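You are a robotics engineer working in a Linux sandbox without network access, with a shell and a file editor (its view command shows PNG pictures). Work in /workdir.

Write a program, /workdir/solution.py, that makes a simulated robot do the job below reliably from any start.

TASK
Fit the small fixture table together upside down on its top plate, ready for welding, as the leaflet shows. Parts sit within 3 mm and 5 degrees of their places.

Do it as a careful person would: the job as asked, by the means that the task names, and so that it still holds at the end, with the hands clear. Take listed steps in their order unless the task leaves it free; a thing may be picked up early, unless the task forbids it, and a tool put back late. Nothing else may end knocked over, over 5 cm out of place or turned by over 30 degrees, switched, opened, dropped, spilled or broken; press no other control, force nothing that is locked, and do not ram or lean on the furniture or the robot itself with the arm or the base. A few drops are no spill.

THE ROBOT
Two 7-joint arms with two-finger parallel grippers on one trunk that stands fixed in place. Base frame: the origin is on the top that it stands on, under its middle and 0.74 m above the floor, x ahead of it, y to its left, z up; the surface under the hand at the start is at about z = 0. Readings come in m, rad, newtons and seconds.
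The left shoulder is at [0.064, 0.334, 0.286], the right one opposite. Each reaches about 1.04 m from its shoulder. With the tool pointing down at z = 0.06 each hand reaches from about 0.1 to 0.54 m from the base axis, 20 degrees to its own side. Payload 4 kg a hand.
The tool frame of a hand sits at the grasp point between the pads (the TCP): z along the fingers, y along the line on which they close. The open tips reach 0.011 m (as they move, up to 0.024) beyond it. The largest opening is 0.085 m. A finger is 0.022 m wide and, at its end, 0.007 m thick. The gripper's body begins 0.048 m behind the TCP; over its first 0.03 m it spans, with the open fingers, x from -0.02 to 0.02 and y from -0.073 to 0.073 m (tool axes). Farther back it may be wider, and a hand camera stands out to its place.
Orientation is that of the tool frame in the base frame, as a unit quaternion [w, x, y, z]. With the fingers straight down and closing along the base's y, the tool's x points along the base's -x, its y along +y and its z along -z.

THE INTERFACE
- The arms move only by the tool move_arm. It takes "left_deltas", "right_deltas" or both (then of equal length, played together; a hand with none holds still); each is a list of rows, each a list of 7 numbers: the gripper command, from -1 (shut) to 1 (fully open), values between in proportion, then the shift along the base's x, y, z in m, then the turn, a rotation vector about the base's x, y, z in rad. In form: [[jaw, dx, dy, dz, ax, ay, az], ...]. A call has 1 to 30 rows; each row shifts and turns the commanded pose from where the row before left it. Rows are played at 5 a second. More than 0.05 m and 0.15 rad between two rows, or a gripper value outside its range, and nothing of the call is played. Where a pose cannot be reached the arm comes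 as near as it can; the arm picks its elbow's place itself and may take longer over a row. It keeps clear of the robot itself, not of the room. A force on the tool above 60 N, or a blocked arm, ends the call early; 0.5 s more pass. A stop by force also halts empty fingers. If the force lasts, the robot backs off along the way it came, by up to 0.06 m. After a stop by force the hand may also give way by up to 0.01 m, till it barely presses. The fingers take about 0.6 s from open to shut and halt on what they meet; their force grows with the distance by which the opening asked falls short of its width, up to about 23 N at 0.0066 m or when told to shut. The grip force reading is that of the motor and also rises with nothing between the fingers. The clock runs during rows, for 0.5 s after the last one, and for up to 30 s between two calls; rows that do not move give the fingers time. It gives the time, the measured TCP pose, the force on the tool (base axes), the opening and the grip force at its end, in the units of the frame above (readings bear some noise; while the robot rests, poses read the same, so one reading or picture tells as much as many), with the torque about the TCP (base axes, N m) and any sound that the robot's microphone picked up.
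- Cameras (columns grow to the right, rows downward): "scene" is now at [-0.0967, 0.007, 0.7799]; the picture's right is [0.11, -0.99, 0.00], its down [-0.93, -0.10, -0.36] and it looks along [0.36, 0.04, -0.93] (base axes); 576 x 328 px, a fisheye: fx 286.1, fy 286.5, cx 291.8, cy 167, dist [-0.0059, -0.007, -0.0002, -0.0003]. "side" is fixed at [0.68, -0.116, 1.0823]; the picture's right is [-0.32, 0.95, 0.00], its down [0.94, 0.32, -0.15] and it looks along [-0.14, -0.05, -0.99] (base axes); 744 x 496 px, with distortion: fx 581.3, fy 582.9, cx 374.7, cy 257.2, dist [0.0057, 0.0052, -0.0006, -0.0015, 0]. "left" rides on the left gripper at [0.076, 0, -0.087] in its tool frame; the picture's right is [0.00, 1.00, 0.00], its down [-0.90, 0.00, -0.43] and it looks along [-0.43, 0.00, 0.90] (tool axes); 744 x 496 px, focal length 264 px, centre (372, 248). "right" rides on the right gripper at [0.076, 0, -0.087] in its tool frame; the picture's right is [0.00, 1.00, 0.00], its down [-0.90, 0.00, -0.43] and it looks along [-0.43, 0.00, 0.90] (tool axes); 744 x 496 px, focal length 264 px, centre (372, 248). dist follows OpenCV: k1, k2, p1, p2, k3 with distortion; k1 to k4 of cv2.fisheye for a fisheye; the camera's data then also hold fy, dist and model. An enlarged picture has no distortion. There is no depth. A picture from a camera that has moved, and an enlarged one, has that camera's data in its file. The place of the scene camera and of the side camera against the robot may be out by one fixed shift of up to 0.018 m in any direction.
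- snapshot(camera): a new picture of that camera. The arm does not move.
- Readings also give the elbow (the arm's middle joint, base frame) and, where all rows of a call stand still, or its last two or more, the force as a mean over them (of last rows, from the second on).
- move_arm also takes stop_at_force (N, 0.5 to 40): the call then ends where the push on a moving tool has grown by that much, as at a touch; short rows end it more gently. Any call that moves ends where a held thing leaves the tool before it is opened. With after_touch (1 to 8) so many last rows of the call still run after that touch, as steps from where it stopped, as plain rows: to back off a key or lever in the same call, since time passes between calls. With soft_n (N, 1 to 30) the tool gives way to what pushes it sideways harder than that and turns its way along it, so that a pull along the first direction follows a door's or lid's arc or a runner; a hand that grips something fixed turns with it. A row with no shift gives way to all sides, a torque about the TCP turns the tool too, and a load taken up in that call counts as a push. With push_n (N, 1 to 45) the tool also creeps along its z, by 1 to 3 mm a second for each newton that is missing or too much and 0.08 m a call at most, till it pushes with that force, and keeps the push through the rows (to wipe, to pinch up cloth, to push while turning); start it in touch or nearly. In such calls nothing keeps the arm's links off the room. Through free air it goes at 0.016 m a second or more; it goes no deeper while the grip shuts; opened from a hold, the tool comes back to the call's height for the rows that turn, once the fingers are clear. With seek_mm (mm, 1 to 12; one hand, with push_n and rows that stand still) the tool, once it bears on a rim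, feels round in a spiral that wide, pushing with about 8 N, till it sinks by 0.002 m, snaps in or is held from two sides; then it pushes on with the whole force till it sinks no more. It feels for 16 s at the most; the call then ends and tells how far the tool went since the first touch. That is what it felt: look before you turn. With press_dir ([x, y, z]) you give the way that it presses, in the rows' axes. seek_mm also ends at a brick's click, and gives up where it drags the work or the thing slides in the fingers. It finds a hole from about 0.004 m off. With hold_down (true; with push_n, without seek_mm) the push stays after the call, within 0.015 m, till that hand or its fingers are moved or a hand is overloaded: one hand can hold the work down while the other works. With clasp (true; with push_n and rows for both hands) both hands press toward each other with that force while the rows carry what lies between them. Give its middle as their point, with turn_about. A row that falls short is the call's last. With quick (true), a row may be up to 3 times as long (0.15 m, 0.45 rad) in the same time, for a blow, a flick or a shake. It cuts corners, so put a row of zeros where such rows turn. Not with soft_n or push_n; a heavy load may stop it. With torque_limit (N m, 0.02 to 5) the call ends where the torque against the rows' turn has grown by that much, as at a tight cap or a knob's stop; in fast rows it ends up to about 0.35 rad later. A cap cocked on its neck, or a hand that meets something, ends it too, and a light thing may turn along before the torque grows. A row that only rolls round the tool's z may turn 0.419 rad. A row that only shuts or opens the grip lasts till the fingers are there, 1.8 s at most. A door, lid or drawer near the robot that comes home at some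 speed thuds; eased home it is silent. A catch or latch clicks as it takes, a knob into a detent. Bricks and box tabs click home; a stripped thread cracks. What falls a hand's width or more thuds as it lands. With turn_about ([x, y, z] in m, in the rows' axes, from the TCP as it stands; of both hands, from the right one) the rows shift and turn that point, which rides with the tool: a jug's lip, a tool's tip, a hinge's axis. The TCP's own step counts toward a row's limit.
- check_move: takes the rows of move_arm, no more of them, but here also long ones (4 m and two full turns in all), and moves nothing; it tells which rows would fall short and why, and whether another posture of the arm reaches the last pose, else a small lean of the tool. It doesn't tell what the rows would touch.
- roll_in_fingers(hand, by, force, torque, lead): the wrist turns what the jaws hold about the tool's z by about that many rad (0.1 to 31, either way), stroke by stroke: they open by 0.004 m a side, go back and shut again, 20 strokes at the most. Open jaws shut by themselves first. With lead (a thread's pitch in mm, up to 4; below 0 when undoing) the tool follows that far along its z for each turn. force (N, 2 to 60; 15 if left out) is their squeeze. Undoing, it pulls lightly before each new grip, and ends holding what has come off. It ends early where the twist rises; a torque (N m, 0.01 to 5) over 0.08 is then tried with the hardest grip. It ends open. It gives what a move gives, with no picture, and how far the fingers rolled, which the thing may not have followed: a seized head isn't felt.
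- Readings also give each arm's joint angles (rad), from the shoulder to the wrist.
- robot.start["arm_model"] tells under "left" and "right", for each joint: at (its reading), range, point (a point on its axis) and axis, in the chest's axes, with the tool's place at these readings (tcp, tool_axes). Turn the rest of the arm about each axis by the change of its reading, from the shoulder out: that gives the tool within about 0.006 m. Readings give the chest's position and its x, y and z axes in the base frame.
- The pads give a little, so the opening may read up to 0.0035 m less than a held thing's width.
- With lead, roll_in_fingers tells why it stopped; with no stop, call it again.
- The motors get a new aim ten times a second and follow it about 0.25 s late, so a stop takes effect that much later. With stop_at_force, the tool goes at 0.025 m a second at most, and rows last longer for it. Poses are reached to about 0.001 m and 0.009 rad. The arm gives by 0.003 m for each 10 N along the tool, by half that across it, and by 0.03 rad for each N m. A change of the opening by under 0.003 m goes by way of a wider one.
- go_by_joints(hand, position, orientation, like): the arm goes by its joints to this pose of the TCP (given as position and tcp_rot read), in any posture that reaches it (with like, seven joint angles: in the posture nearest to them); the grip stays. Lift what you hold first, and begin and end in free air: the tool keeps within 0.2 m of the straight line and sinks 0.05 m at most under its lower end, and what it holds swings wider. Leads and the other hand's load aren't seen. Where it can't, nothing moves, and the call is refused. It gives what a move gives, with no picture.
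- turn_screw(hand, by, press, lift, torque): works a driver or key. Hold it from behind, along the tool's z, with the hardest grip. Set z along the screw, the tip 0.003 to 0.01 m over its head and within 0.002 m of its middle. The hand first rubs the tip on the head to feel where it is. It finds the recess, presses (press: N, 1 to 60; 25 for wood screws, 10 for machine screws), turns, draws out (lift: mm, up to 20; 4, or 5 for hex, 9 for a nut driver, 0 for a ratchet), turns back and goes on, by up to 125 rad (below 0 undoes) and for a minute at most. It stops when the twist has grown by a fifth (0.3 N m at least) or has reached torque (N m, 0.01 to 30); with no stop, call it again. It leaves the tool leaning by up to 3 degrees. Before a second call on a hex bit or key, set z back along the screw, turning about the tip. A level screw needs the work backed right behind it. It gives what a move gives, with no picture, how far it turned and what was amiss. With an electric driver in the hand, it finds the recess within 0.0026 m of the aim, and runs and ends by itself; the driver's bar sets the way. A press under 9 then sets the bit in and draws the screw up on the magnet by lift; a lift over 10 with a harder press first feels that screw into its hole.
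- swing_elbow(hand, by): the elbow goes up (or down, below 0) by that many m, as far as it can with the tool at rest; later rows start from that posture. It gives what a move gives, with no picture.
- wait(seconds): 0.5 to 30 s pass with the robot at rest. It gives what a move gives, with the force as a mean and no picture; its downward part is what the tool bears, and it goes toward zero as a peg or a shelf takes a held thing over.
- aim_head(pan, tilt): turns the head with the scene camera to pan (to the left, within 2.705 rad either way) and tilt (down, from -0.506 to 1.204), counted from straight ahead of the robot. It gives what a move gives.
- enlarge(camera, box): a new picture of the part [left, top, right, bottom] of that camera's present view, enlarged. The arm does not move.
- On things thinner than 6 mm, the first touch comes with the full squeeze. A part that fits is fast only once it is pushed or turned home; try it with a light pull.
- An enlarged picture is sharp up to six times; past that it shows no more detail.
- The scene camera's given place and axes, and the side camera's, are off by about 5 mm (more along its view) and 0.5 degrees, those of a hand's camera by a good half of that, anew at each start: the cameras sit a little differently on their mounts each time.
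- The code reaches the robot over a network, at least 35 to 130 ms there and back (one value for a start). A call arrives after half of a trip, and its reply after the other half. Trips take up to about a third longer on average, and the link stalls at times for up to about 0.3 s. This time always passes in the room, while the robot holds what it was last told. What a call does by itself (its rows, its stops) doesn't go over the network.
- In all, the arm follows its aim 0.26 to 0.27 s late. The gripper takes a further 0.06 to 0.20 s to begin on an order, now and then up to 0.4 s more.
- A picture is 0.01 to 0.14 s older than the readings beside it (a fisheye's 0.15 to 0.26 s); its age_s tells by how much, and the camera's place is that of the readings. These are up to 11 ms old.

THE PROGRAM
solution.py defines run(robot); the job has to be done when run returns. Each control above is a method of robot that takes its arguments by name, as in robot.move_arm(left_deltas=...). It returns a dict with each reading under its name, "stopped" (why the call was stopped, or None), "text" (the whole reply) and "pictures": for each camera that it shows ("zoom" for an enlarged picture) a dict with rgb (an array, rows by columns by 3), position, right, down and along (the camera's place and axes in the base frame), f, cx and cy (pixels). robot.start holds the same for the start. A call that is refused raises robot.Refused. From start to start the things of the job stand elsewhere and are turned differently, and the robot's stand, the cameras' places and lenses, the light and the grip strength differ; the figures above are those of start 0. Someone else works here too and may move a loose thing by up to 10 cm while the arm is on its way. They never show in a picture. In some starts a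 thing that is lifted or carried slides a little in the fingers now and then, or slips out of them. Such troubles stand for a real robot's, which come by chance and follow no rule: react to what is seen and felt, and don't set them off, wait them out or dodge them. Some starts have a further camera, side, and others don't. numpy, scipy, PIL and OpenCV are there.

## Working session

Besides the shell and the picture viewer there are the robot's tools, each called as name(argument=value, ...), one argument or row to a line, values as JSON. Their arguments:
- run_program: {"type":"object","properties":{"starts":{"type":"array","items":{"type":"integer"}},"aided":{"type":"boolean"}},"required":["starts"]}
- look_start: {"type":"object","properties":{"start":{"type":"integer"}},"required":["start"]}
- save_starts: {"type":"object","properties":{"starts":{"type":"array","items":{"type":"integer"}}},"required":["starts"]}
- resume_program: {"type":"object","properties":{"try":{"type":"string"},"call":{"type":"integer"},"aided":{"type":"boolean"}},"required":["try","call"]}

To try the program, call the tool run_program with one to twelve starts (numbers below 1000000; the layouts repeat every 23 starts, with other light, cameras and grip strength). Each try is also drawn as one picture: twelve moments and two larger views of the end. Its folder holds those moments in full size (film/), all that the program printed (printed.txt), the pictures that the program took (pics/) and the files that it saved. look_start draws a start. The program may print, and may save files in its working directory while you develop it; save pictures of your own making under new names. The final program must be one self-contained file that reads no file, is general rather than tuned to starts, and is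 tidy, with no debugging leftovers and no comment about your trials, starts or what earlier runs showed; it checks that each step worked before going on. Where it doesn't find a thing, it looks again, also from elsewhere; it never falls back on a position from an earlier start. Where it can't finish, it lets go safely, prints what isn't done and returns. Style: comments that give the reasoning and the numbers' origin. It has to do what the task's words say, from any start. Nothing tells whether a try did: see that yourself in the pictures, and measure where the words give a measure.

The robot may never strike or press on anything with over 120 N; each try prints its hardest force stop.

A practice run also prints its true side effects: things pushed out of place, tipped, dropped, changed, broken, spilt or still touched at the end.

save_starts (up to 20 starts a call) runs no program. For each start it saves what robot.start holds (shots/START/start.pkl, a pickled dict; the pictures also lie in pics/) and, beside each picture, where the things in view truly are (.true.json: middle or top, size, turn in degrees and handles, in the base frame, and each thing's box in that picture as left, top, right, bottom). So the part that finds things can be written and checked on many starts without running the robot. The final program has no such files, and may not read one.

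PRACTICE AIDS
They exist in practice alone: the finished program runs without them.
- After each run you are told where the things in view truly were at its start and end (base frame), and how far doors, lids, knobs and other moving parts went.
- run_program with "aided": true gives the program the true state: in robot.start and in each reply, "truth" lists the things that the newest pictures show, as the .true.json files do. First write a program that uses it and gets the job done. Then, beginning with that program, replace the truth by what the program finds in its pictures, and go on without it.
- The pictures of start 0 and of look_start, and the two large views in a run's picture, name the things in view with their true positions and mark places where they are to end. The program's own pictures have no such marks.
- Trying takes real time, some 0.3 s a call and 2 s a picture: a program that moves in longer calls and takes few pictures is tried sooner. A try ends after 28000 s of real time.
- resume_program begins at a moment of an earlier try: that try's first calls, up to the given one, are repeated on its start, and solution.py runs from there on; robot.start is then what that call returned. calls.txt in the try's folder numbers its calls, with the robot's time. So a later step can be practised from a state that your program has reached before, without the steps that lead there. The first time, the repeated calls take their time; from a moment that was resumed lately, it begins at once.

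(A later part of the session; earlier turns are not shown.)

```bash
cd /workdir && cat dev/s/10_geom.py
```

```text
import contextlib
import copy
import functools
import itertools
from collections import namedtuple

import cv2
import numpy as np
from scipy.ndimage import gaussian_filter1d, map_coordinates
from scipy.optimize import linprog, minimize
from scipy.spatial.transform import Rotation

# ---------------------------------------------------------------- poses

UP = np.array([0.0, 0.0, 1.0])


def unit(v):
    v = np.asarray(v, float)
    return v / (np.linalg.norm(v, axis=-1, keepdims=True) + 1e-12)


def turn(v):
    return cv2.Rodrigues(np.array(v, float))[0]


def rotvec(R):
    return Rotation.from_matrix(R).as_rotvec()


def wrap(angle):
    return (angle + np.pi) % (2 * np.pi) - np.pi


def heading(angle):
    return np.array([np.cos(angle), np.sin(angle), 0.0])


def bearing(v):
    return np.arctan2(v[1], v[0])


def at_height(p, z):
    return np.array([p[0], p[1], z])


class Pose:
    """A place p and axes R (columns); a @ b chains two poses, a(points) maps points."""

    def __init__(self, p=(0, 0, 0), R=np.eye(3)):
        self.p, self.R = np.array(p, float), np.array(R, float)

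    def __matmul__(self, other):
        return Pose(self(other.p), self.R @ other.R)

    def __call__(self, points):
        return np.asarray(points) @ self.R.T + self.p

    def __add__(self, shift):
        return Pose(self.p + shift, self.R)

    def inverse(self):
        return Pose(-self.p @ self.R, self.R.T)

    def nudged(self, x):
        """Shifted by x[:3] and turned by x[3:], both in its own axes."""
        return self @ Pose(x[:3], turn(x[3:]))


def level(p, yaw):
    return Pose(p, turn(yaw * UP))


def rolled(angle, about_z=0.0):
    """A turn about the line along x at that height."""
    return Pose(about_z * UP, turn((angle, 0, 0))) @ Pose(-about_z * UP)


ENDWISE = (Pose(), level((0, 0, 0), np.pi))     # every part is the same when turned end for end


# ---------------------------------------------------------------- the parts

class Shape:
    """A solid made of boxes (x0, x1, y0, y1, z0, z1), with points along its edges.

    Own axes: x along the part, y through it, z up as it is to stand; origin in its middle.
    """

    def __init__(self, name, colour, boxes):
        self.name, self.colour = name, colour
        self.boxes = np.array(boxes, float).reshape(-1, 3, 2)
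        self.low, self.high = self.boxes[..., 0].min(0), self.boxes[..., 1].max(0)
        self.corners = np.array([corner for box in self.boxes for corner in itertools.product(*box)])
        rows = []
        for box, axis in itertools.product(self.boxes, range(3)):
            i, j = (axis + 1) % 3, (axis + 2) % 3
            count = max(3, round(np.ptp(box[axis]) / 0.005))
            for a, b, t in itertools.product((0, 1), (0, 1), (np.arange(count) + 0.5) / count):
                point = np.empty(3)
                point[[axis, i, j]] = box[axis, 0] + t * np.ptp(box[axis]), box[i, a], box[j, b]
                rows.append((point, (2 * a - 1) * np.eye(3)[i], (2 * b - 1) * np.eye(3)[j]))
        rows = np.array(rows)
        # Where another box carries one of the two faces on, the edge is only a seam.
        step = 1e-4 * (rows[:, 1] - rows[:, 2])
        real = (self.distance(rows[:, 0] + step) > 0) & (self.distance(rows[:, 0] - step) > 0)
        self.edges = rows[real]         # point, and the normals of the two faces that meet there
        self.skin = rows[real, 0]

    def distance(self, points):
        gap = np.maximum(self.boxes[..., 0] - points[:, None], points[:, None] - self.boxes[..., 1])
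        return np.linalg.norm(np.maximum(gap, 0), axis=2).min(1)


def rib_shape(name, length, tab_at, notches_at, notched_top):
    """4 mm sheet, 36 mm high on two tabs of 22 x 4 mm; notches of 5 x 18 mm."""
    cuts = sorted([-length / 2, length / 2]
                  + [s * n + d for n in notches_at for s in (-1, 1) for d in (-0.0025, 0.0025)])
    plain, notched = ((-0.016, 0.002), (0.002, 0.02))[::1 if notched_top else -1]
    outline = ([(cuts[0], cuts[-1], *plain)] + [(a, b, *notched) for a, b in zip(cuts[::2], cuts[1::2])]
               + [(s * tab_at - 0.011, s * tab_at + 0.011, -0.02, -0.016) for s in (-1, 1)])
    shape = Shape(name, 'steel', [(a, b, -0.002, 0.002, c, d) for a, b, c, d in outline])
    # The mouth of each notch is chamfered by 2 mm, so its corners lie that far off.
    x, _, z = shape.edges[:, 0].T
    off = x - np.sign(x) * np.where(np.abs(x) < np.mean(notches_at), *notches_at)
    depth = np.abs(z - (0.02 if notched_top else -0.016))
    mouth = np.abs(off) < 0.0046 - np.minimum(depth, 0.0022)
    corner = mouth & (depth < 1e-6) & (np.abs(shape.edges[:, 1:, 0]).sum(1) > 0)
    shape.edges[corner, 0, 0] += 0.002 * np.sign(off[corner])
    shape.edges = shape.edges[corner | ~mouth]
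    return shape


LONG_AT = (0.0565, 0.092)       # inner and outer long ribs, from the plate's middle
SHORT_AT = (0.1015, 0.137)      # inner and outer short ribs
LONG = rib_shape('long rib', 0.296, 0.060, SHORT_AT, True)
SHORT = rib_shape('short rib', 0.206, 0.026, LONG_AT, False)
FRAME = Shape('leg frame', 'red', [(-0.0971, 0.0971, -0.015, 0.015, 0.0275, 0.0575)]
              + [(s * 0.07425 - 0.015, s * 0.07425 + 0.015, -0.015, 0.015, -0.0575, 0.0275) for s in (-1, 1)])


def row_shape(rib):
    """Four ribs as they stand in a full rack."""
    row = Shape(rib.name, rib.colour, [box + [[0], [y], [0]] for y in SLOTS for box in rib.boxes])
    row.edges = np.concatenate([rib.edges + np.outer((1, 0, 0), (0, y, 0)) for y in SLOTS])
    return row


def plate_shape():
    """Only the top face's rims: slots of 23 x 5 mm for the tabs, and eight holes of 16 mm."""
    shape = Shape('plate', 'steel', [(-0.15, 0.15, -0.105, 0.105, -0.0025, 0.0025)])
    rows = [row for row in shape.edges if row[1:, 2].sum() > 0]
    slots = ([(0.060, y, 0.0115, 0.0025) for y in LONG_AT] + [(x, 0.026, 0.0025, 0.0115) for x in SHORT_AT])
    for signs in itertools.product((-1, 1), (-1, 1), (1,)):
        for (x, y, a, b), side in itertools.product(slots, (-1, 1)):
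            for t in np.linspace(-1, 1, 9 if a > b else 3)[1:-1]:
                rows.append(np.array([(x + t * a, y + side * b, 0.0025), UP, (0, -side, 0)]) * signs)
            for t in np.linspace(-1, 1, 9 if b > a else 3)[1:-1]:
                rows.append(np.array([(x + side * a, y + t * b, 0.0025), UP, (-side, 0, 0)]) * signs)
        for x, angle in itertools.product((0.025, 0.075), np.arange(20) * np.pi / 10):
            rows.append(np.array([0.008 * heading(angle) + (x, 0.025, 0.0025), UP, -heading(angle)]) * signs)
    shape.edges = np.array(rows)
    return shape


def rack_shape(comb_at):
    """Two combs, 18 mm high and with four slots 45 mm apart, joined by two low rails."""
    teeth = [(-0.0865, -0.0705), (-0.0645, -0.0255), (-0.0195, 0.0195), (0.0255, 0.0645), (0.0705, 0.0865)]
    return Shape('rack', 'brown',
                 [(x - 0.006, x + 0.006, *tooth, 0, COMB_TOP) for x in (-comb_at, comb_at) for tooth in teeth]
                 + [(-comb_at, comb_at, y - 0.006, y + 0.006, 0, 0.008) for y in (-0.0805, 0.0805)])


def tip_length(width):
    """How far the fingertips reach beyond the TCP: 24 mm shut, 11 mm open, along an arc."""
    return 0.024 - 0.013 * (width / 0.085) ** 2


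@functools.cache
def hand_shape(width, hollow=False):
    """The hand in tool axes at that opening: fingertips, pads, their two links, body, camera and wrist.

    A finger is 7 mm thick at its end, and twice that from 9 mm farther back. Unless hollow, the room
    between the fingers counts as filled: nothing but the part to be gripped may get there.
    """
    half, body, tip = width / 2, 0.066 + 0.007 * width / 0.085, tip_length(width)
    finger = [(0.011, half + 0.007, tip - 0.005, tip), (0.011, half + 0.011, tip - 0.009, tip - 0.005),
              (0.011, half + 0.014, -0.012, tip - 0.009), (0.014, half + 0.016, -0.03, -0.012),
              (0.018, min(body, half + 0.04), -0.048, -0.03)]
    return Shape('hand', 'black',
                 [(-x, x, *across, a, b) for x, y, a, b in finger
                  for across in ([(-y, -half), (half, y)] if hollow else [(-y, y)])]
                 + [(-0.02, 0.02, -body, body, -0.078, -0.048), (0.02, 0.11, -0.03, 0.03, -0.12, -0.07),
                    (-0.045, 0.045, -0.045, 0.045, -0.36, -0.078)])


COMB_TOP = 0.018
SLOTS = 0.045 * np.array([-1.5, -0.5, 0.5, 1.5])
PLATE = plate_shape()
RACK = {LONG: rack_shape(0.0885), SHORT: rack_shape(0.074)}
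ROW = {LONG: row_shape(LONG), SHORT: row_shape(SHORT)}
# The leaflet is an A3 sheet that leans on an easel: points round its rim, and a stack of boxes round both.
CORNERS = np.array([(-0.21, -0.095, 0), (0.21, -0.095, 0), (0.21, 0.04, 0.265), (-0.21, 0.04, 0.265)])
SHEET = np.linspace(CORNERS, np.roll(CORNERS, -1, 0), 16, endpoint=False, axis=1).reshape(-1, 3)
LEAFLET = Shape('leaflet', 'steel', [(-0.21, 0.21, -0.097 + 0.51 * z, 0.097 - 0.15 * z, z, z + 0.0166)
                                     for z in 0.0166 * np.arange(16)])
COLUMN = Shape('column', 'white', [(-0.047, 0.047, -0.047, 0.047, 0, 0.33)])    # under a shoulder
POST = Shape('post', 'black', [(-0.018, 0.018, -0.018, 0.018, 0, 0.7)])         # under the head


class Thing:
    """A shape at a pose in the base frame."""

    def __init__(self, shape, pose):
        self.shape, self.pose = shape, pose

    def points(self):
        return self.pose(self.shape.skin)

    def bounds(self):
        corners = self.pose(self.shape.corners)
        return corners.min(0), corners.max(0)

    def gap(self, other, enough=0.03):
        """The least distance between the two things, if it is less than enough."""
        for a, b in ((self, other), (other, self)):
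            into, low, high = a.pose.inverse() @ b.pose, a.shape.low - enough, a.shape.high + enough
            corners = into(b.shape.corners)
            if (corners.min(0) > high).any() or (corners.max(0) < low).any():
                break
            points = into(b.shape.skin)
            enough = a.shape.distance(points[((points > low) & (points < high)).all(1)]).min(initial=enough)
        return enough

    def holds(self, points, depth=0.0):
        """Which of the points lie that deep inside this thing."""
        points, boxes = self.pose.inverse()(points)[:, None], self.shape.boxes
        return ((boxes[..., 0] + depth <= points) & (points <= boxes[..., 1] - depth)).all(2).any(1)

    def meets(self, starts, ends):
        """For each straight way, the share of it that lies before this thing; 1 if it passes clear."""
        into = self.pose.inverse()
        start = into(starts)
        ray = into(ends) - start
        ray[np.abs(ray) < 1e-9] = 1e-9
        cross = (self.shape.boxes - start[:, None, :, None]) / ray[:, None, :, None]
        enter, leave = cross.min(3).max(2), cross.max(3).min(2)
        return np.where((enter < leave) & (leave > 0), enter, 1).min(1, initial=1)


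def in_line(a, b, within):
    """Whether two long things at these poses would take up the same ground."""
    along, across = b.R[:, 0] @ (a.p - b.p), np.cross(b.R[:, 0], a.p - b.p)[2]
    return abs(along) < 0.1 and abs(across) < within and abs(a.R[:, 0] @ b.R[:, 0]) > 0.95
```

```bash
cd /workdir && cat dev/s/20_vision.py dev/s/30_arm.py
```

```text
# ---------------------------------------------------------------- seeing

Match = namedtuple('Match', 'overall lengthwise cross')


def ramp(value, low, high):
    return np.clip((value - low) / (high - low), 0, 1)


class View:
    """One picture without distortion: its camera, and how much each pixel looks like a part."""

    def __init__(self, picture, correction=np.zeros(6), opening=None):
        axes = np.column_stack([picture['right'], picture['down'], picture['along']])
        self.given = Pose(picture['position'], Rotation.from_matrix(axes).as_matrix())
        self.camera = self.given.nudged(correction)
        self.f = picture['f']
        self.centre = np.array([picture['cx'], picture['cy']]) - 0.5    # pixels counted at their middles
        # The cameras' colour casts differ, so each picture is balanced to make the bench's wood
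        # (its commonest warm colour) come out as 160 : 133 : 94. Steel is then grey or bluish.
        rgb = picture['rgb'].astype(np.float32) + 6
        r, g, b = rgb.reshape(-1, 3).T
        wood = (r > 1.3 * b) & (r * b < 1.02 * g * g) & (g > 60)
        if wood.mean() > 0.03:
            rgb *= np.float32((160, 133, 94) / np.median(rgb.reshape(-1, 3)[wood], axis=0))
        r, g, b = np.log(cv2.GaussianBlur(rgb, (0, 0), 0.6)).transpose(2, 0, 1)
        self.rgb = rgb
        self.mask = {'steel': ramp(r - b, 0.42, 0.16), 'red': ramp(r - g - 0.6 * (g - b), 0.15, 0.38)}
        self.wood = np.uint8((np.abs(r - b - 0.56) < 0.16) & (np.abs(r - g - 0.2) < 0.09) & (g > np.log(50)))
        self.paper = (np.abs(r - b - 0.13) < 0.17) & (b > np.log(120))      # bright, and a little warm
        self.clear = np.ones(r.shape, np.uint8)
        if opening is not None:
            self.blank_fingers(opening)

    def blank_fingers(self, opening):
        """The gripper's outline in its own camera, as tangents from the optical axis."""
        inner = opening / 2 / 0.125
        finger = [(inner - 0.015, 0.06), (inner + 0.13, 0.06), (inner + 0.24, 0.28), (inner + 0.47, 0.28),
                  (inner + 1.3, 0.85), (inner + 1.3, 1.1), (-0.1, 1.1), (-0.1, 0.68), (inner - 0.015, 0.68)]
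        for side in (-1, 1):
            cv2.fillPoly(self.clear, [np.int32(self.centre + self.f * np.array(finger) * (side, 1))], 0)

    def lit(self):
        """The same view without its deep shadows: under a quarter of the wood's brightness, edges fade out."""
        view = copy.copy(self)
        view.clear = self.clear * (cv2.dilate(cv2.GaussianBlur(self.rgb[..., 1], (0, 0), 1), np.ones((3, 3))) > 30)
        return view

    def project(self, points, camera=None):
        x = (camera or self.camera).inverse()(points)
        return self.centre + self.f * x[..., :2] / np.maximum(x[..., 2:], 1e-3)

    def read(self, layer, pixels, outside=0.0):
        return map_coordinates(layer, [pixels[..., 1], pixels[..., 0]], output=np.float32, order=1, cval=outside)

    def shows(self, points):
        return self.read(self.clear, self.project(points)) > 0.99

    def outline(self, thing, others, creases=False):
        """The thing's edge points in sight (own axes); for each the outward normal in the picture,
        whether it is on the rim of the thing's image, and whether its edge runs lengthwise."""
        shape, eye = thing.shape, thing.pose.inverse()(self.camera.p)
        point, first, second = shape.edges.transpose(1, 0, 2)
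        sight, along = eye - point, np.cross(first, second)
        facing = np.array([(sight * first).sum(1) > 0, (sight * second).sum(1) > 0])
        rim = facing[0] != facing[1]
        out = unit(np.cross(along, sight))
        out *= np.sign((out * (first + second)).sum(1, keepdims=True))
        world = thing.pose(point + 3e-4 * (first + second))
        # Edges on the bench are left out: their shadows would shift them.
        use = (rim | (creases & facing.all(0))) & (world[:, 2] > 0.002) & self.shows(world)
        for other in [thing, *others]:
            use[use] = other.meets(world[use], self.camera.p) == 1
        if shape is FRAME:
            # The tubes' long corners are rounded to 3 mm; the outline runs inside the sharp corner.
            rounded = np.abs(np.where(point[:, 2] > 0.027, along[:, 0], along[:, 2]))
            point = point + 0.003 * rounded[:, None] * (out - first - second)
        point, along, out = point[use], along[use], out[use]
        pixel = self.project(thing.pose(point))
        normal = unit(self.project(thing.pose(point + 1e-4 * along)) - pixel)[:, ::-1] * (-1, 1)
        normal *= np.sign(((self.project(thing.pose(point + 1e-4 * out)) - pixel) * normal).sum(1, keepdims=True))
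        return point, normal, rim[use], np.abs(along[:, 0]) > 0.7

    def seek(self, thing, point, normal, rim, reach):
        """Seeks each edge point within reach (m) across its edge; gives the pixels, and which were found."""
        pixel, mask = self.project(thing.pose(point)), self.mask[thing.shape.colour]
        span = max(1.5, reach * self.f / np.linalg.norm(self.camera.p - thing.pose.p))
        steps = np.arange(-round(2 * span) - 6, round(2 * span) + 7) / 2
        probes = (pixel[:, None, None] + steps[:, None, None] * normal[:, None, None]
                  + np.array([-1, 0, 1])[:, None] * (normal[:, ::-1] * (-1, 1))[:, None, None])

        def slope(layer, blur):
            return gaussian_filter1d(self.read(layer, probes, np.nan).mean(2), blur, 1, order=1, mode='nearest')

        strength = np.nan_to_num(np.sqrt(sum(slope(self.rgb[..., c], 1.3) ** 2 for c in range(3))))
        # Of the peaks, prefer a near one, and on a rim one where the part's colour ends.
        leaving = np.nan_to_num(-slope(mask, 2.5)) * 7 * rim[:, None]
        peak = (strength >= np.roll(strength, 1, 1)) & (strength > np.roll(strength, -1, 1)) & (np.abs(steps) <= span)
        merit = peak * np.sqrt(strength) * np.maximum(0, 0.3 + leaving) * np.exp(-0.5 * (steps / span) ** 2)
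        best, rows = np.clip(merit.argmax(1), 1, len(steps) - 2), np.arange(len(point))
        before, top, after = (strength[rows, best + k] for k in (-1, 0, 1))
        shift = steps[best] + 0.25 * (before - after) / np.minimum(before - 2 * top + after, -1e-6)
        pixel = pixel + shift[:, None] * normal
        # Just inside the edge there must be the part's colour, unless that face is too dark to show any.
        inside, outside = (self.read(self.rgb[..., 1], pixel + side * normal) for side in (-1.2, 1.2))
        fits = (self.read(mask, pixel - 1.2 * normal) > 0.4) | (inside < np.minimum(80, 0.7 * outside))
        return pixel, (merit.max(1, initial=0) > 0) & (top > 3) & fits

    def cover(self, thing):
        """The pixels that the thing covers, and two more all round."""
        layer = np.zeros(self.clear.shape, np.uint8)
        for box in thing.pose(thing.shape.corners).reshape(-1, 8, 3):
            if self.camera.inverse()(box)[:, 2].min() > 0.02:
                cv2.fillConvexPoly(layer, cv2.convexHull(np.int32(np.round(self.project(box)))), 1)
        return cv2.dilate(layer, np.ones((5, 5))) > 0

    def unexplained(self, shape, known):
        """How much each pixel looks like a part of that shape that is not among the known things."""
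        layer = self.mask[shape.colour].copy()
        r, g, b = np.log(cv2.GaussianBlur(self.rgb, (0, 0), 0.6)).transpose(2, 0, 1)
        if shape is SHORT:
            layer *= ramp(b - r, 0.12, 0.28)        # blued steel; the plate and the long ribs are grey
        for thing in known:
            cover = self.cover(thing)
            if thing.shape is PLATE and shape is LONG and cover.any():
                # Lit alike, a long rib is about twice as bright as the plate round it.
                ground = cv2.medianBlur(np.uint8(40 * np.where(cover, g, np.median(g[cover]))), 81) / 40
                layer[cover] *= ramp(g - ground, 0.12, 0.35)[cover]
            elif thing.shape in (shape, LEAFLET, COLUMN) or (thing.shape is SHORT and shape is LONG):
                layer[cover] = np.minimum(layer[cover], 0.3)
        return np.where(self.clear, layer, 0.3)

    def ridges(self, distance):
        """How much each pixel looks like the top edge of a rib at that distance: a bright line of steel."""
        size = 2 * round(0.005 * self.f / distance) + 1
        lines = cv2.morphologyEx(np.log(self.rgb[..., 2]), cv2.MORPH_TOPHAT, np.ones((size, size)))
        return ramp(lines, 0.05, 0.5)

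    def bars(self, shape, height, around, radius, count, layer=None):
        """Rough poses of the shape's main bar, lying level at that height near a point.

        The picture is laid flat at that height and turned in steps; a bar has the part's colour
        along its core, and not on its flanks nor past its ends. A rib's flanks are taken halfway
        to its neighbours in the rack, 45 mm away.
        """
        core, flank = {PLATE: (0.095, 0.118), FRAME: (0.011, 0.034)}.get(shape, (0.001, 0.0225))
        cell = 0.004 if shape is PLATE else 0.002
        half = round((radius + shape.high[0] + 0.03) / cell)
        axis = np.arange(-half, half + 1) * cell
        grid = np.stack([*np.meshgrid(around[0] + axis, around[1] + axis), np.full((len(axis),) * 2, height)], -1)
        layer = np.where(self.clear, self.mask[shape.colour], 0.4) if layer is None else layer
        flat = self.read(layer, self.project(grid), 0.4)
        length, width, aside = (round(v / cell) for v in (shape.high[0] - 0.004, core, flank))
        beyond, too_far, hits = round((shape.high[0] + 0.022) / cell), np.hypot(axis, axis[:, None]) > radius, []
        for yaw in np.radians(np.arange(0, 180, 1.5)):
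            turned = cv2.warpAffine(flat, cv2.getRotationMatrix2D((half, half), np.degrees(yaw), 1), flat.shape)
            body, strip, end = (cv2.blur(turned, (2 * a + 1, 2 * b + 1))
                                for a, b in ((length, width), (length, 1), (3, max(1, width))))
            score = (body - 0.35 * (np.roll(strip, aside, 0) + np.roll(strip, -aside, 0))
                     - 0.15 * (np.roll(end, beyond, 1) + np.roll(end, -beyond, 1)))
            score[too_far] = 0
            for row, col in np.argwhere((score > 0.35) & (score == cv2.dilate(score, np.ones((9, 25))))):
                hits.append((score[row, col], yaw, axis[col], axis[row]))
        poses = []
        for _, yaw, x, y in sorted(hits, reverse=True)[:100 * count]:
            pose = level(at_height(around, height), yaw) @ Pose((x, y, 0))
            if len(poses) < count and not any(in_line(pose, other, 0.02) for other in poses):
                poses.append(pose)
        return poses


def slide(thing, views, others, reach):
    """The thing's pose, shifted lengthwise to where its ends and notches best part its colour from the rest.

    On the plate all is steel, so a step in brightness counts too (in full from 30 grey levels).
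    """
    shifts = np.arange(-reach, reach, 0.0005)
    score = -np.abs(shifts)
    for view in views:
        point, normal, _, lengthwise = view.outline(thing, others)
        pixel = view.project(thing.pose(point[~lengthwise] + shifts[:, None, None] * (1, 0, 0)))
        out, mask, green = normal[~lengthwise], view.mask[thing.shape.colour], view.rgb[..., 1]
        score += (view.read(mask, pixel - 2 * out, 0.5) - view.read(mask, pixel + 2 * out, 0.5)).sum(1)
        score += ramp(np.abs(view.read(green, pixel - out) - view.read(green, pixel + out)), 0, 30).sum(1)
    return thing.pose @ Pose((shifts[score.argmax()], 0, 0))


def fit(thing, views, others, give, reach=0.004, calibrate=False):
    """Moves the thing till its edges lie on those in the views.

    give: how far its pose may be off (shifts and turns in its own axes). With calibrate, the
    common error of the views' camera mount is solved for as well and put into the views.
    Returns the shares of its edges that lie within a pixel of those seen.
    """
    start, x = thing.pose, np.zeros(12 if calibrate else 6)
    spread = np.r_[give, [0.005] * 3, [0.01] * 3][:len(x)]      # the mount: as stated for the robot
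    for span in (reach, reach / 2, reach / 4, 0, 0):
        seen, lengthwise, hit = [], [], []
        for view in views:
            point, normal, rim, runs = view.outline(thing, others, span == 0 and 'rib' in thing.shape.name)
            pixel, found = view.seek(thing, point, normal, rim, span)
            seen.append((view, point[found], pixel[found], normal[found]))
            lengthwise += list(runs)
            hit += list(found)

        def misses(x):
            pose = start.nudged(x[:6])
            return np.concatenate([((view.project(pose(point), view.given.nudged(x[6:]) if calibrate else None)
                                     - pixel) * normal).sum(1) for view, point, pixel, normal in seen])

        # Robust weights, scaled to the span: a miss of a third of it counts half.
        scale = max(0.4, span * views[0].f / np.linalg.norm(views[0].camera.p - start.p) / 3)
        for _ in range(4):
            miss = misses(x)
            slopes = np.column_stack([(misses(x + 1e-6 * e) - miss) / 1e-6 for e in np.eye(len(x))])
            weighted = slopes.T / (scale ** 2 + miss ** 2) / 4      # neighbouring points err together
            x -= np.linalg.solve(weighted @ slopes + np.diag(spread ** -2.0), weighted @ miss + x / spread ** 2)
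        thing.pose = start.nudged(x[:6])
        if calibrate:
            for view in views:
                view.camera = view.given.nudged(x[6:])
    lengthwise, hit = np.array(lengthwise, bool), np.array(hit, bool)
    hit[hit.copy()] = np.abs(misses(x)) < 1
    groups = (hit, 20), (hit[lengthwise], 20), (hit[~lengthwise], 6)        # fewer points than that prove little
    return Match(*(some.sum() / max(least, len(some)) for some, least in groups))


def centre_line(views, layers, pose, shape, blur):
    """The straight line near a rough level pose along which all views have the most of their layers."""
    stations, size = np.linspace(-0.85, 0.85, 13), 2 if shape is FRAME else 1
    across, heights = size * np.linspace(-0.03, 0.03, 21), size * np.linspace(0, 0.075, 26)
    grid = level(at_height(pose.p, 0), bearing(pose.R[:, 0]))(
        np.stack(np.meshgrid(stations * shape.high[0], across, heights, indexing='ij'), -1))
    volume = sum(view.read(cv2.GaussianBlur(layer, (0, 0), blur * view.f / np.linalg.norm(view.camera.p - pose.p)),
                           view.project(grid), 0.3) for view, layer in zip(views, layers))
    a, h, b, k = np.indices(volume.shape[1:] * 2).reshape(4, -1)        # both ends' cells
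    total = sum(cut[np.int32(a + t * (b - a) + 0.5), np.int32(h + t * (k - h) + 0.5)]
                for t, cut in zip(np.linspace(0, 1, len(stations)), volume))
    best = total.argmax()
    first, last = grid[0, a[best], h[best]], grid[-1, b[best], k[best]]
    along = unit(last - first)
    side = unit(np.cross(UP, along))
    return Pose((first + last) / 2, np.column_stack([along, side, np.cross(along, side)]))
# ---------------------------------------------------------------- the arm

# The hand camera's mount, from the robot's description: place, then right, down and along.
CAMERA = Pose((0.076, 0, -0.087), np.array([(0, 1, 0), (-0.9028, 0, -0.4301), (-0.4301, 0, 0.9028)]).T)
UPPER, FORE, WRIST = 0.4209, 0.3144, 0.3095     # upper arm, forearm, and wrist's centre to TCP
SPAN = (0.267, 0.721)       # shoulder to wrist with the elbow a little inside its limits
BEND = 1.9                  # the same for the angle between forearm and hand
RECLINE = 0.2               # how far the upper arm may lean back: what is behind the robot is not seen
TWIST = 2.0                 # hand's turn from the arm's plane that leaves the last joint room to spare
BY_POST = 0.085             # how near the arm's plane may come to the head's post: half of both their widths
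RAISED = {1: 0.02, 3: 1.0}  # shoulder and elbow angles with the upper arm upright and the hand over 0.5 m high
SHUT, OPEN = -1.0, 1.0


def jaw_for(width):
    return width / 0.0425 - 1


def down(yaw, lean=0.0):
    """Fingers down with the camera's side toward yaw; lean swings the tips toward that side."""
    c, s = np.cos(yaw), np.sin(yaw)
    return np.array([[c, s, 0], [s, -c, 0], [0, 0, -1.0]]) @ turn((0, lean, 0))


def yaw_of(R):
    """The yaw from which the least tilt leads to this hand orientation."""
    return np.arctan2(R[0, 1] + R[1, 0], R[0, 0] - R[1, 1])


def raised(angles):
    return np.array([RAISED.get(joint, angle) for joint, angle in enumerate(angles)])


def shift_and_turn(start, end):
    return np.r_[end.p - start.p, rotvec(end.R @ start.R.T)]


class Arm:
    """Moves one hand by absolute poses, and keeps track of the pose last commanded (aim)."""

    def __init__(self, robot, side):
        self.robot, self.side = robot, side
        model = robot.start['arm_model'][side]
        chest = Pose(robot.start['chest position'], np.transpose(robot.start['chest axes']))
        self.zero, self.limits = np.array(model['at']), np.transpose(model['range'])
        self.points, self.axes = chest(model['point']), unit(np.array(model['axis']) @ chest.R.T)
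        self.tool = chest @ Pose(model['tcp'], Rotation.from_matrix(np.transpose(model['tool_axes'])).as_matrix())
        self.shoulder = at_height(self.points[0], self.points[1, 2])
        self.jaw, self.correction = OPEN, np.zeros(6)
        self.fence = None       # a pose whose +y side the wrist keeps out of
        self.take(robot.start)
        self.aim = self.pose

    def take(self, reply):
        w, x, y, z = reply[self.side + '_tcp_rot']
        self.pose = Pose(reply[self.side + '_position'], Rotation.from_quat([x, y, z, w]).as_matrix())
        self.elbow, self.force = np.array(reply[self.side + '_elbow']), np.array(reply[self.side + '_contact_force'])
        self.opening, self.angles = reply[self.side + '_opening'], np.array(reply[self.side + '_joint angles'])
        self.stopped = bool(reply.get('stopped')) or 'out of reach' in reply.get('text', '')

    def view(self):
        self.take(self.robot.wait(seconds=0.5))     # a picture is older than its camera's data: let the arm settle
        if np.linalg.norm(self.pose.p - self.aim.p) > 0.005:        # not the arm's own error, but left from a push
            self.own_up()
        picture = self.robot.snapshot(camera=self.side)['pictures'][self.side]
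        return View(picture, self.correction, self.opening)

    # -- postures

    def forward(self, angles):
        """The tool's pose at these joint angles, and each joint's point and axis."""
        chain, points, axes = Pose(), [], []
        for point, axis, angle in zip(self.points, self.axes, angles - self.zero):
            points.append(chain(point))
            axes.append(chain.R @ axis)
            chain = chain @ Pose(point, turn(angle * axis)) @ Pose(-point)
        return chain @ self.tool, np.array(points), np.array(axes)

    def elbow_up(self, goal):
        """Joint angles for the pose with the upper arm untwisted (damped least squares)."""
        free, solutions = [0, 1, 3, 4, 5, 6], []
        for roll in (-2, 0, 2):
            angles = np.array([self.azimuth(goal.p) * np.sign(self.axes[0, 2]), 0.5, 0, 1.4, 0, 1.2, roll])
            for _ in range(50):
                pose, points, axes = self.forward(angles)
                miss = shift_and_turn(pose, goal) * np.repeat((1, 0.3), 3)
                slopes = np.hstack([np.cross(axes, pose.p - points), 0.3 * axes])[free].T
                step = slopes.T @ np.linalg.solve(slopes @ slopes.T + 2e-4 * np.eye(6), miss)
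                angles[free] += step / max(1, np.abs(step).max() / 0.4)
                angles = np.clip(angles, self.limits[0] + 0.02, self.limits[1] - 0.02)
            solutions.append((np.linalg.norm(miss), list(angles)))
        return np.array(min(solutions)[1])

    def by_joints(self, angles, depth=0):
        """Goes to that posture. Where the robot finds no way that is straight enough, it goes in stages:
        by way of raised postures, in which all joints can turn high over the bench, and in halves of those."""
        pose = self.forward(angles)[0]
        x, y, z, w = Rotation.from_matrix(pose.R).as_quat().tolist()
        try:
            self.take(self.robot.go_by_joints(hand=self.side, position=pose.p.tolist(), orientation=[w, x, y, z],
                                              like=angles.tolist()))
        except self.robot.Refused:
            if depth > 3:
                raise
            stages = [(self.angles + angles) / 2] if depth else [raised(self.angles), raised(angles)]
            for stage in (*stages, angles):
                self.by_joints(stage, depth + 1)
        self.aim = self.pose

    def park(self):
        """Upper arm upright and the hand high: out of the head's view and of the other arm's way."""
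        self.by_joints(raised([-0.15 * np.sign(self.shoulder[1] * self.axes[0, 2]), 0, 0, 0, 0, 0.7, 0]))

    def raise_elbow(self):
        """The elbow drifts round the line from shoulder to wrist; swung far out it could meet a wall."""
        line, out = unit(self.pose((0, 0, -WRIST)) - self.shoulder), self.elbow - self.shoulder
        out = out - line * (line @ out)
        drop = np.linalg.norm(out) * np.hypot(line[0], line[1]) - out[2]
        if drop > 0.025:
            self.take(self.robot.swing_elbow(hand=self.side, by=float(drop)))

    # -- reach

    def azimuth(self, p):
        return bearing(p - self.shoulder)

    def reaches(self, pose):
        """Whether the arm takes the pose with its elbow up and its wrist neither over nor behind the shoulder."""
        wrist = pose.p - WRIST * pose.R[:, 2]
        line = wrist - self.shoulder
        span, out = np.linalg.norm(line), np.hypot(line[0], line[1])
        nearest = span if line[2] > 0 else out      # a wrist below the shoulder has to be able to rise past it
        if nearest < SPAN[0] or span > SPAN[1] or out < 0.12 or line[0] < -0.6 * out:
            return False
        past_post = self.shoulder + line * np.clip(-self.shoulder[:2] @ line[:2] / out ** 2, 0, 1)
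        if np.hypot(*past_post[:2]) < BY_POST or (self.fence and (wrist - self.fence.p) @ self.fence.R[:, 1] > 0):
            return False
        slope = np.arctan2(line[2], out)
        upper = slope + np.arccos((span ** 2 + UPPER ** 2 - FORE ** 2) / (2 * span * UPPER))
        fore = slope - np.arccos((span ** 2 + FORE ** 2 - UPPER ** 2) / (2 * span * FORE))
        bend = (np.cos(fore) * heading(bearing(line)) + np.sin(fore) * UP) @ pose.R[:, 2]
        return upper < np.pi / 2 + RECLINE and bend > np.cos(BEND)

    def twist(self, pose):
        return wrap(yaw_of(pose.R) - self.azimuth(pose((0, 0, -WRIST))))

    def within_reach(self, pose, about=None):
        """The pose, tilted about its TCP (or another point) as little as brings it within reach."""
        about = pose.p if about is None else about
        axis = unit(np.cross(UP, about - self.shoulder))
        for angle, sign in itertools.product(np.arange(0, 0.8, 0.01), (1, -1)):
            tilted = Pose(about, turn(sign * angle * axis)) @ (pose + -about)
            if self.reaches(tilted):
                return tilted
        return pose

    def facing(self, target, yaw, lean, distance, above):
        """The hand's pose that shows the target from that distance, above the picture's middle by that tangent."""
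        pose = Pose(target, down(yaw, lean)) @ Pose(-CAMERA((0, -above * distance, distance)))
        return self.within_reach(pose, target)

    # -- moves

    def move(self, poses, step=0.049, **options):
        """Straight from pose to pose in rows of at most step; tells whether it ran to the end."""
        rows = []
        for pose in poses:
            change = shift_and_turn(self.aim, pose)
            count = int(np.ceil(max(1, np.linalg.norm(change[:3]) / step, np.linalg.norm(change[3:]) / 0.149)))
            rows += [[float(self.jaw), *(change / count).tolist()]] * count
            self.aim = pose
        for first in range(0, len(rows), 30):
            self.take(self.robot.move_arm(**{self.side + '_deltas': rows[first:first + 30]}, **options))
            if self.stopped:
                self.aim = self.pose
                return False
        if 'push_n' in options:         # the push moves the commanded height by itself
            self.aim = Pose(at_height(self.aim.p, self.pose.p[2]), self.aim.R)
        return True

    def rise_to(self, height):
        goal = self.within_reach(Pose(at_height(self.aim.p, max(height, self.aim.p[2])), self.aim.R))
        if not self.move([goal], step=0.02):        # a call also ends where the fingers part from a thing
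            self.move([goal], step=0.02)

    def grip(self, jaw):
        self.jaw = jaw
        self.move([self.aim])

    def feel(self, pose, force=5):
        """Goes slowly toward the pose; tells whether it touched something on the way."""
        return not self.move([pose], step=0.005, stop_at_force=force)

    def rub(self, point, push):
        """Slides the hand level to over the point at 5 mm a second, pressing down with push."""
        goal = Pose(at_height(point, self.aim.p[2]), self.aim.R)
        return self.move([goal], step=0.001, push_n=push, press_dir=[0, 0, -1])

    def own_up(self):
        """Takes the measured pose as the commanded one, so that the next move makes up for the
        difference. Only after a slow move: a fast one leaves a lag that goes by itself."""
        self.aim = self.pose

    def legs(self, goal, height, via):
        """Lists of poses: up to the height, across by the points via (turning over the last), down to the goal.

        The yaw is counted from the arm's plane, so the hand never turns through its last joint's stop.
        """
        def state(pose):
            yaw, azimuth = yaw_of(pose.R), self.azimuth(pose((0, 0, -WRIST)))
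            return np.r_[pose.p, azimuth + wrap(yaw - azimuth), rotvec(down(yaw).T @ pose.R)]

        first, last = state(self.aim), state(goal)
        way = [first, first.copy(), last.copy(), last]
        for middle in way[1:3]:
            middle[2] = max(middle[2], height)
        stages = [(point, first[3]) for point in via] + [(point, last[3]) for point in via[-1:]]
        way[2:2] = [np.r_[point[:2], height, yaw, (first[4:] + last[4:]) / 2] for point, yaw in stages]
        legs = []
        for a, b in zip(way, way[1:]):
            count = np.ceil(max(np.linalg.norm(b[:3] - a[:3]) / 0.044, np.linalg.norm(b[3:] - a[3:]) / 0.13, 1))
            legs.append([self.within_reach(Pose(x[:3], down(x[3]) @ turn(x[4:])))
                         for x in np.linspace(a, b, 3 * int(count) + 1)])
        return legs

    def follow(self, legs, stride=3):
        """Goes along the legs if the robot says that it can from its present posture; tells whether it got there.

        Every so many poses make a row. Each leg's first row stands still, so that no corner is cut.
        """
        legs = [leg for leg in legs if np.abs(shift_and_turn(leg[0], leg[-1])).max() > 1e-6]
        poses = [pose for leg in legs for pose in leg[::stride]][1:] or [self.aim]
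        some = poses[::-(len(poses) // 31 + 1)][::-1]       # a check takes 30 rows at the most
        rows = [[float(self.jaw), *shift_and_turn(a, b).tolist()] for a, b in zip([self.aim, *some], some)]
        if 'would fall short' in self.robot.check_move(**{self.side + '_deltas': rows})['text']:
            return False
        if not self.move(poses):
            return False
        miss = shift_and_turn(self.pose, self.aim)
        return np.linalg.norm(miss[:3]) < 0.012 and np.linalg.norm(miss[3:]) < 0.08
```

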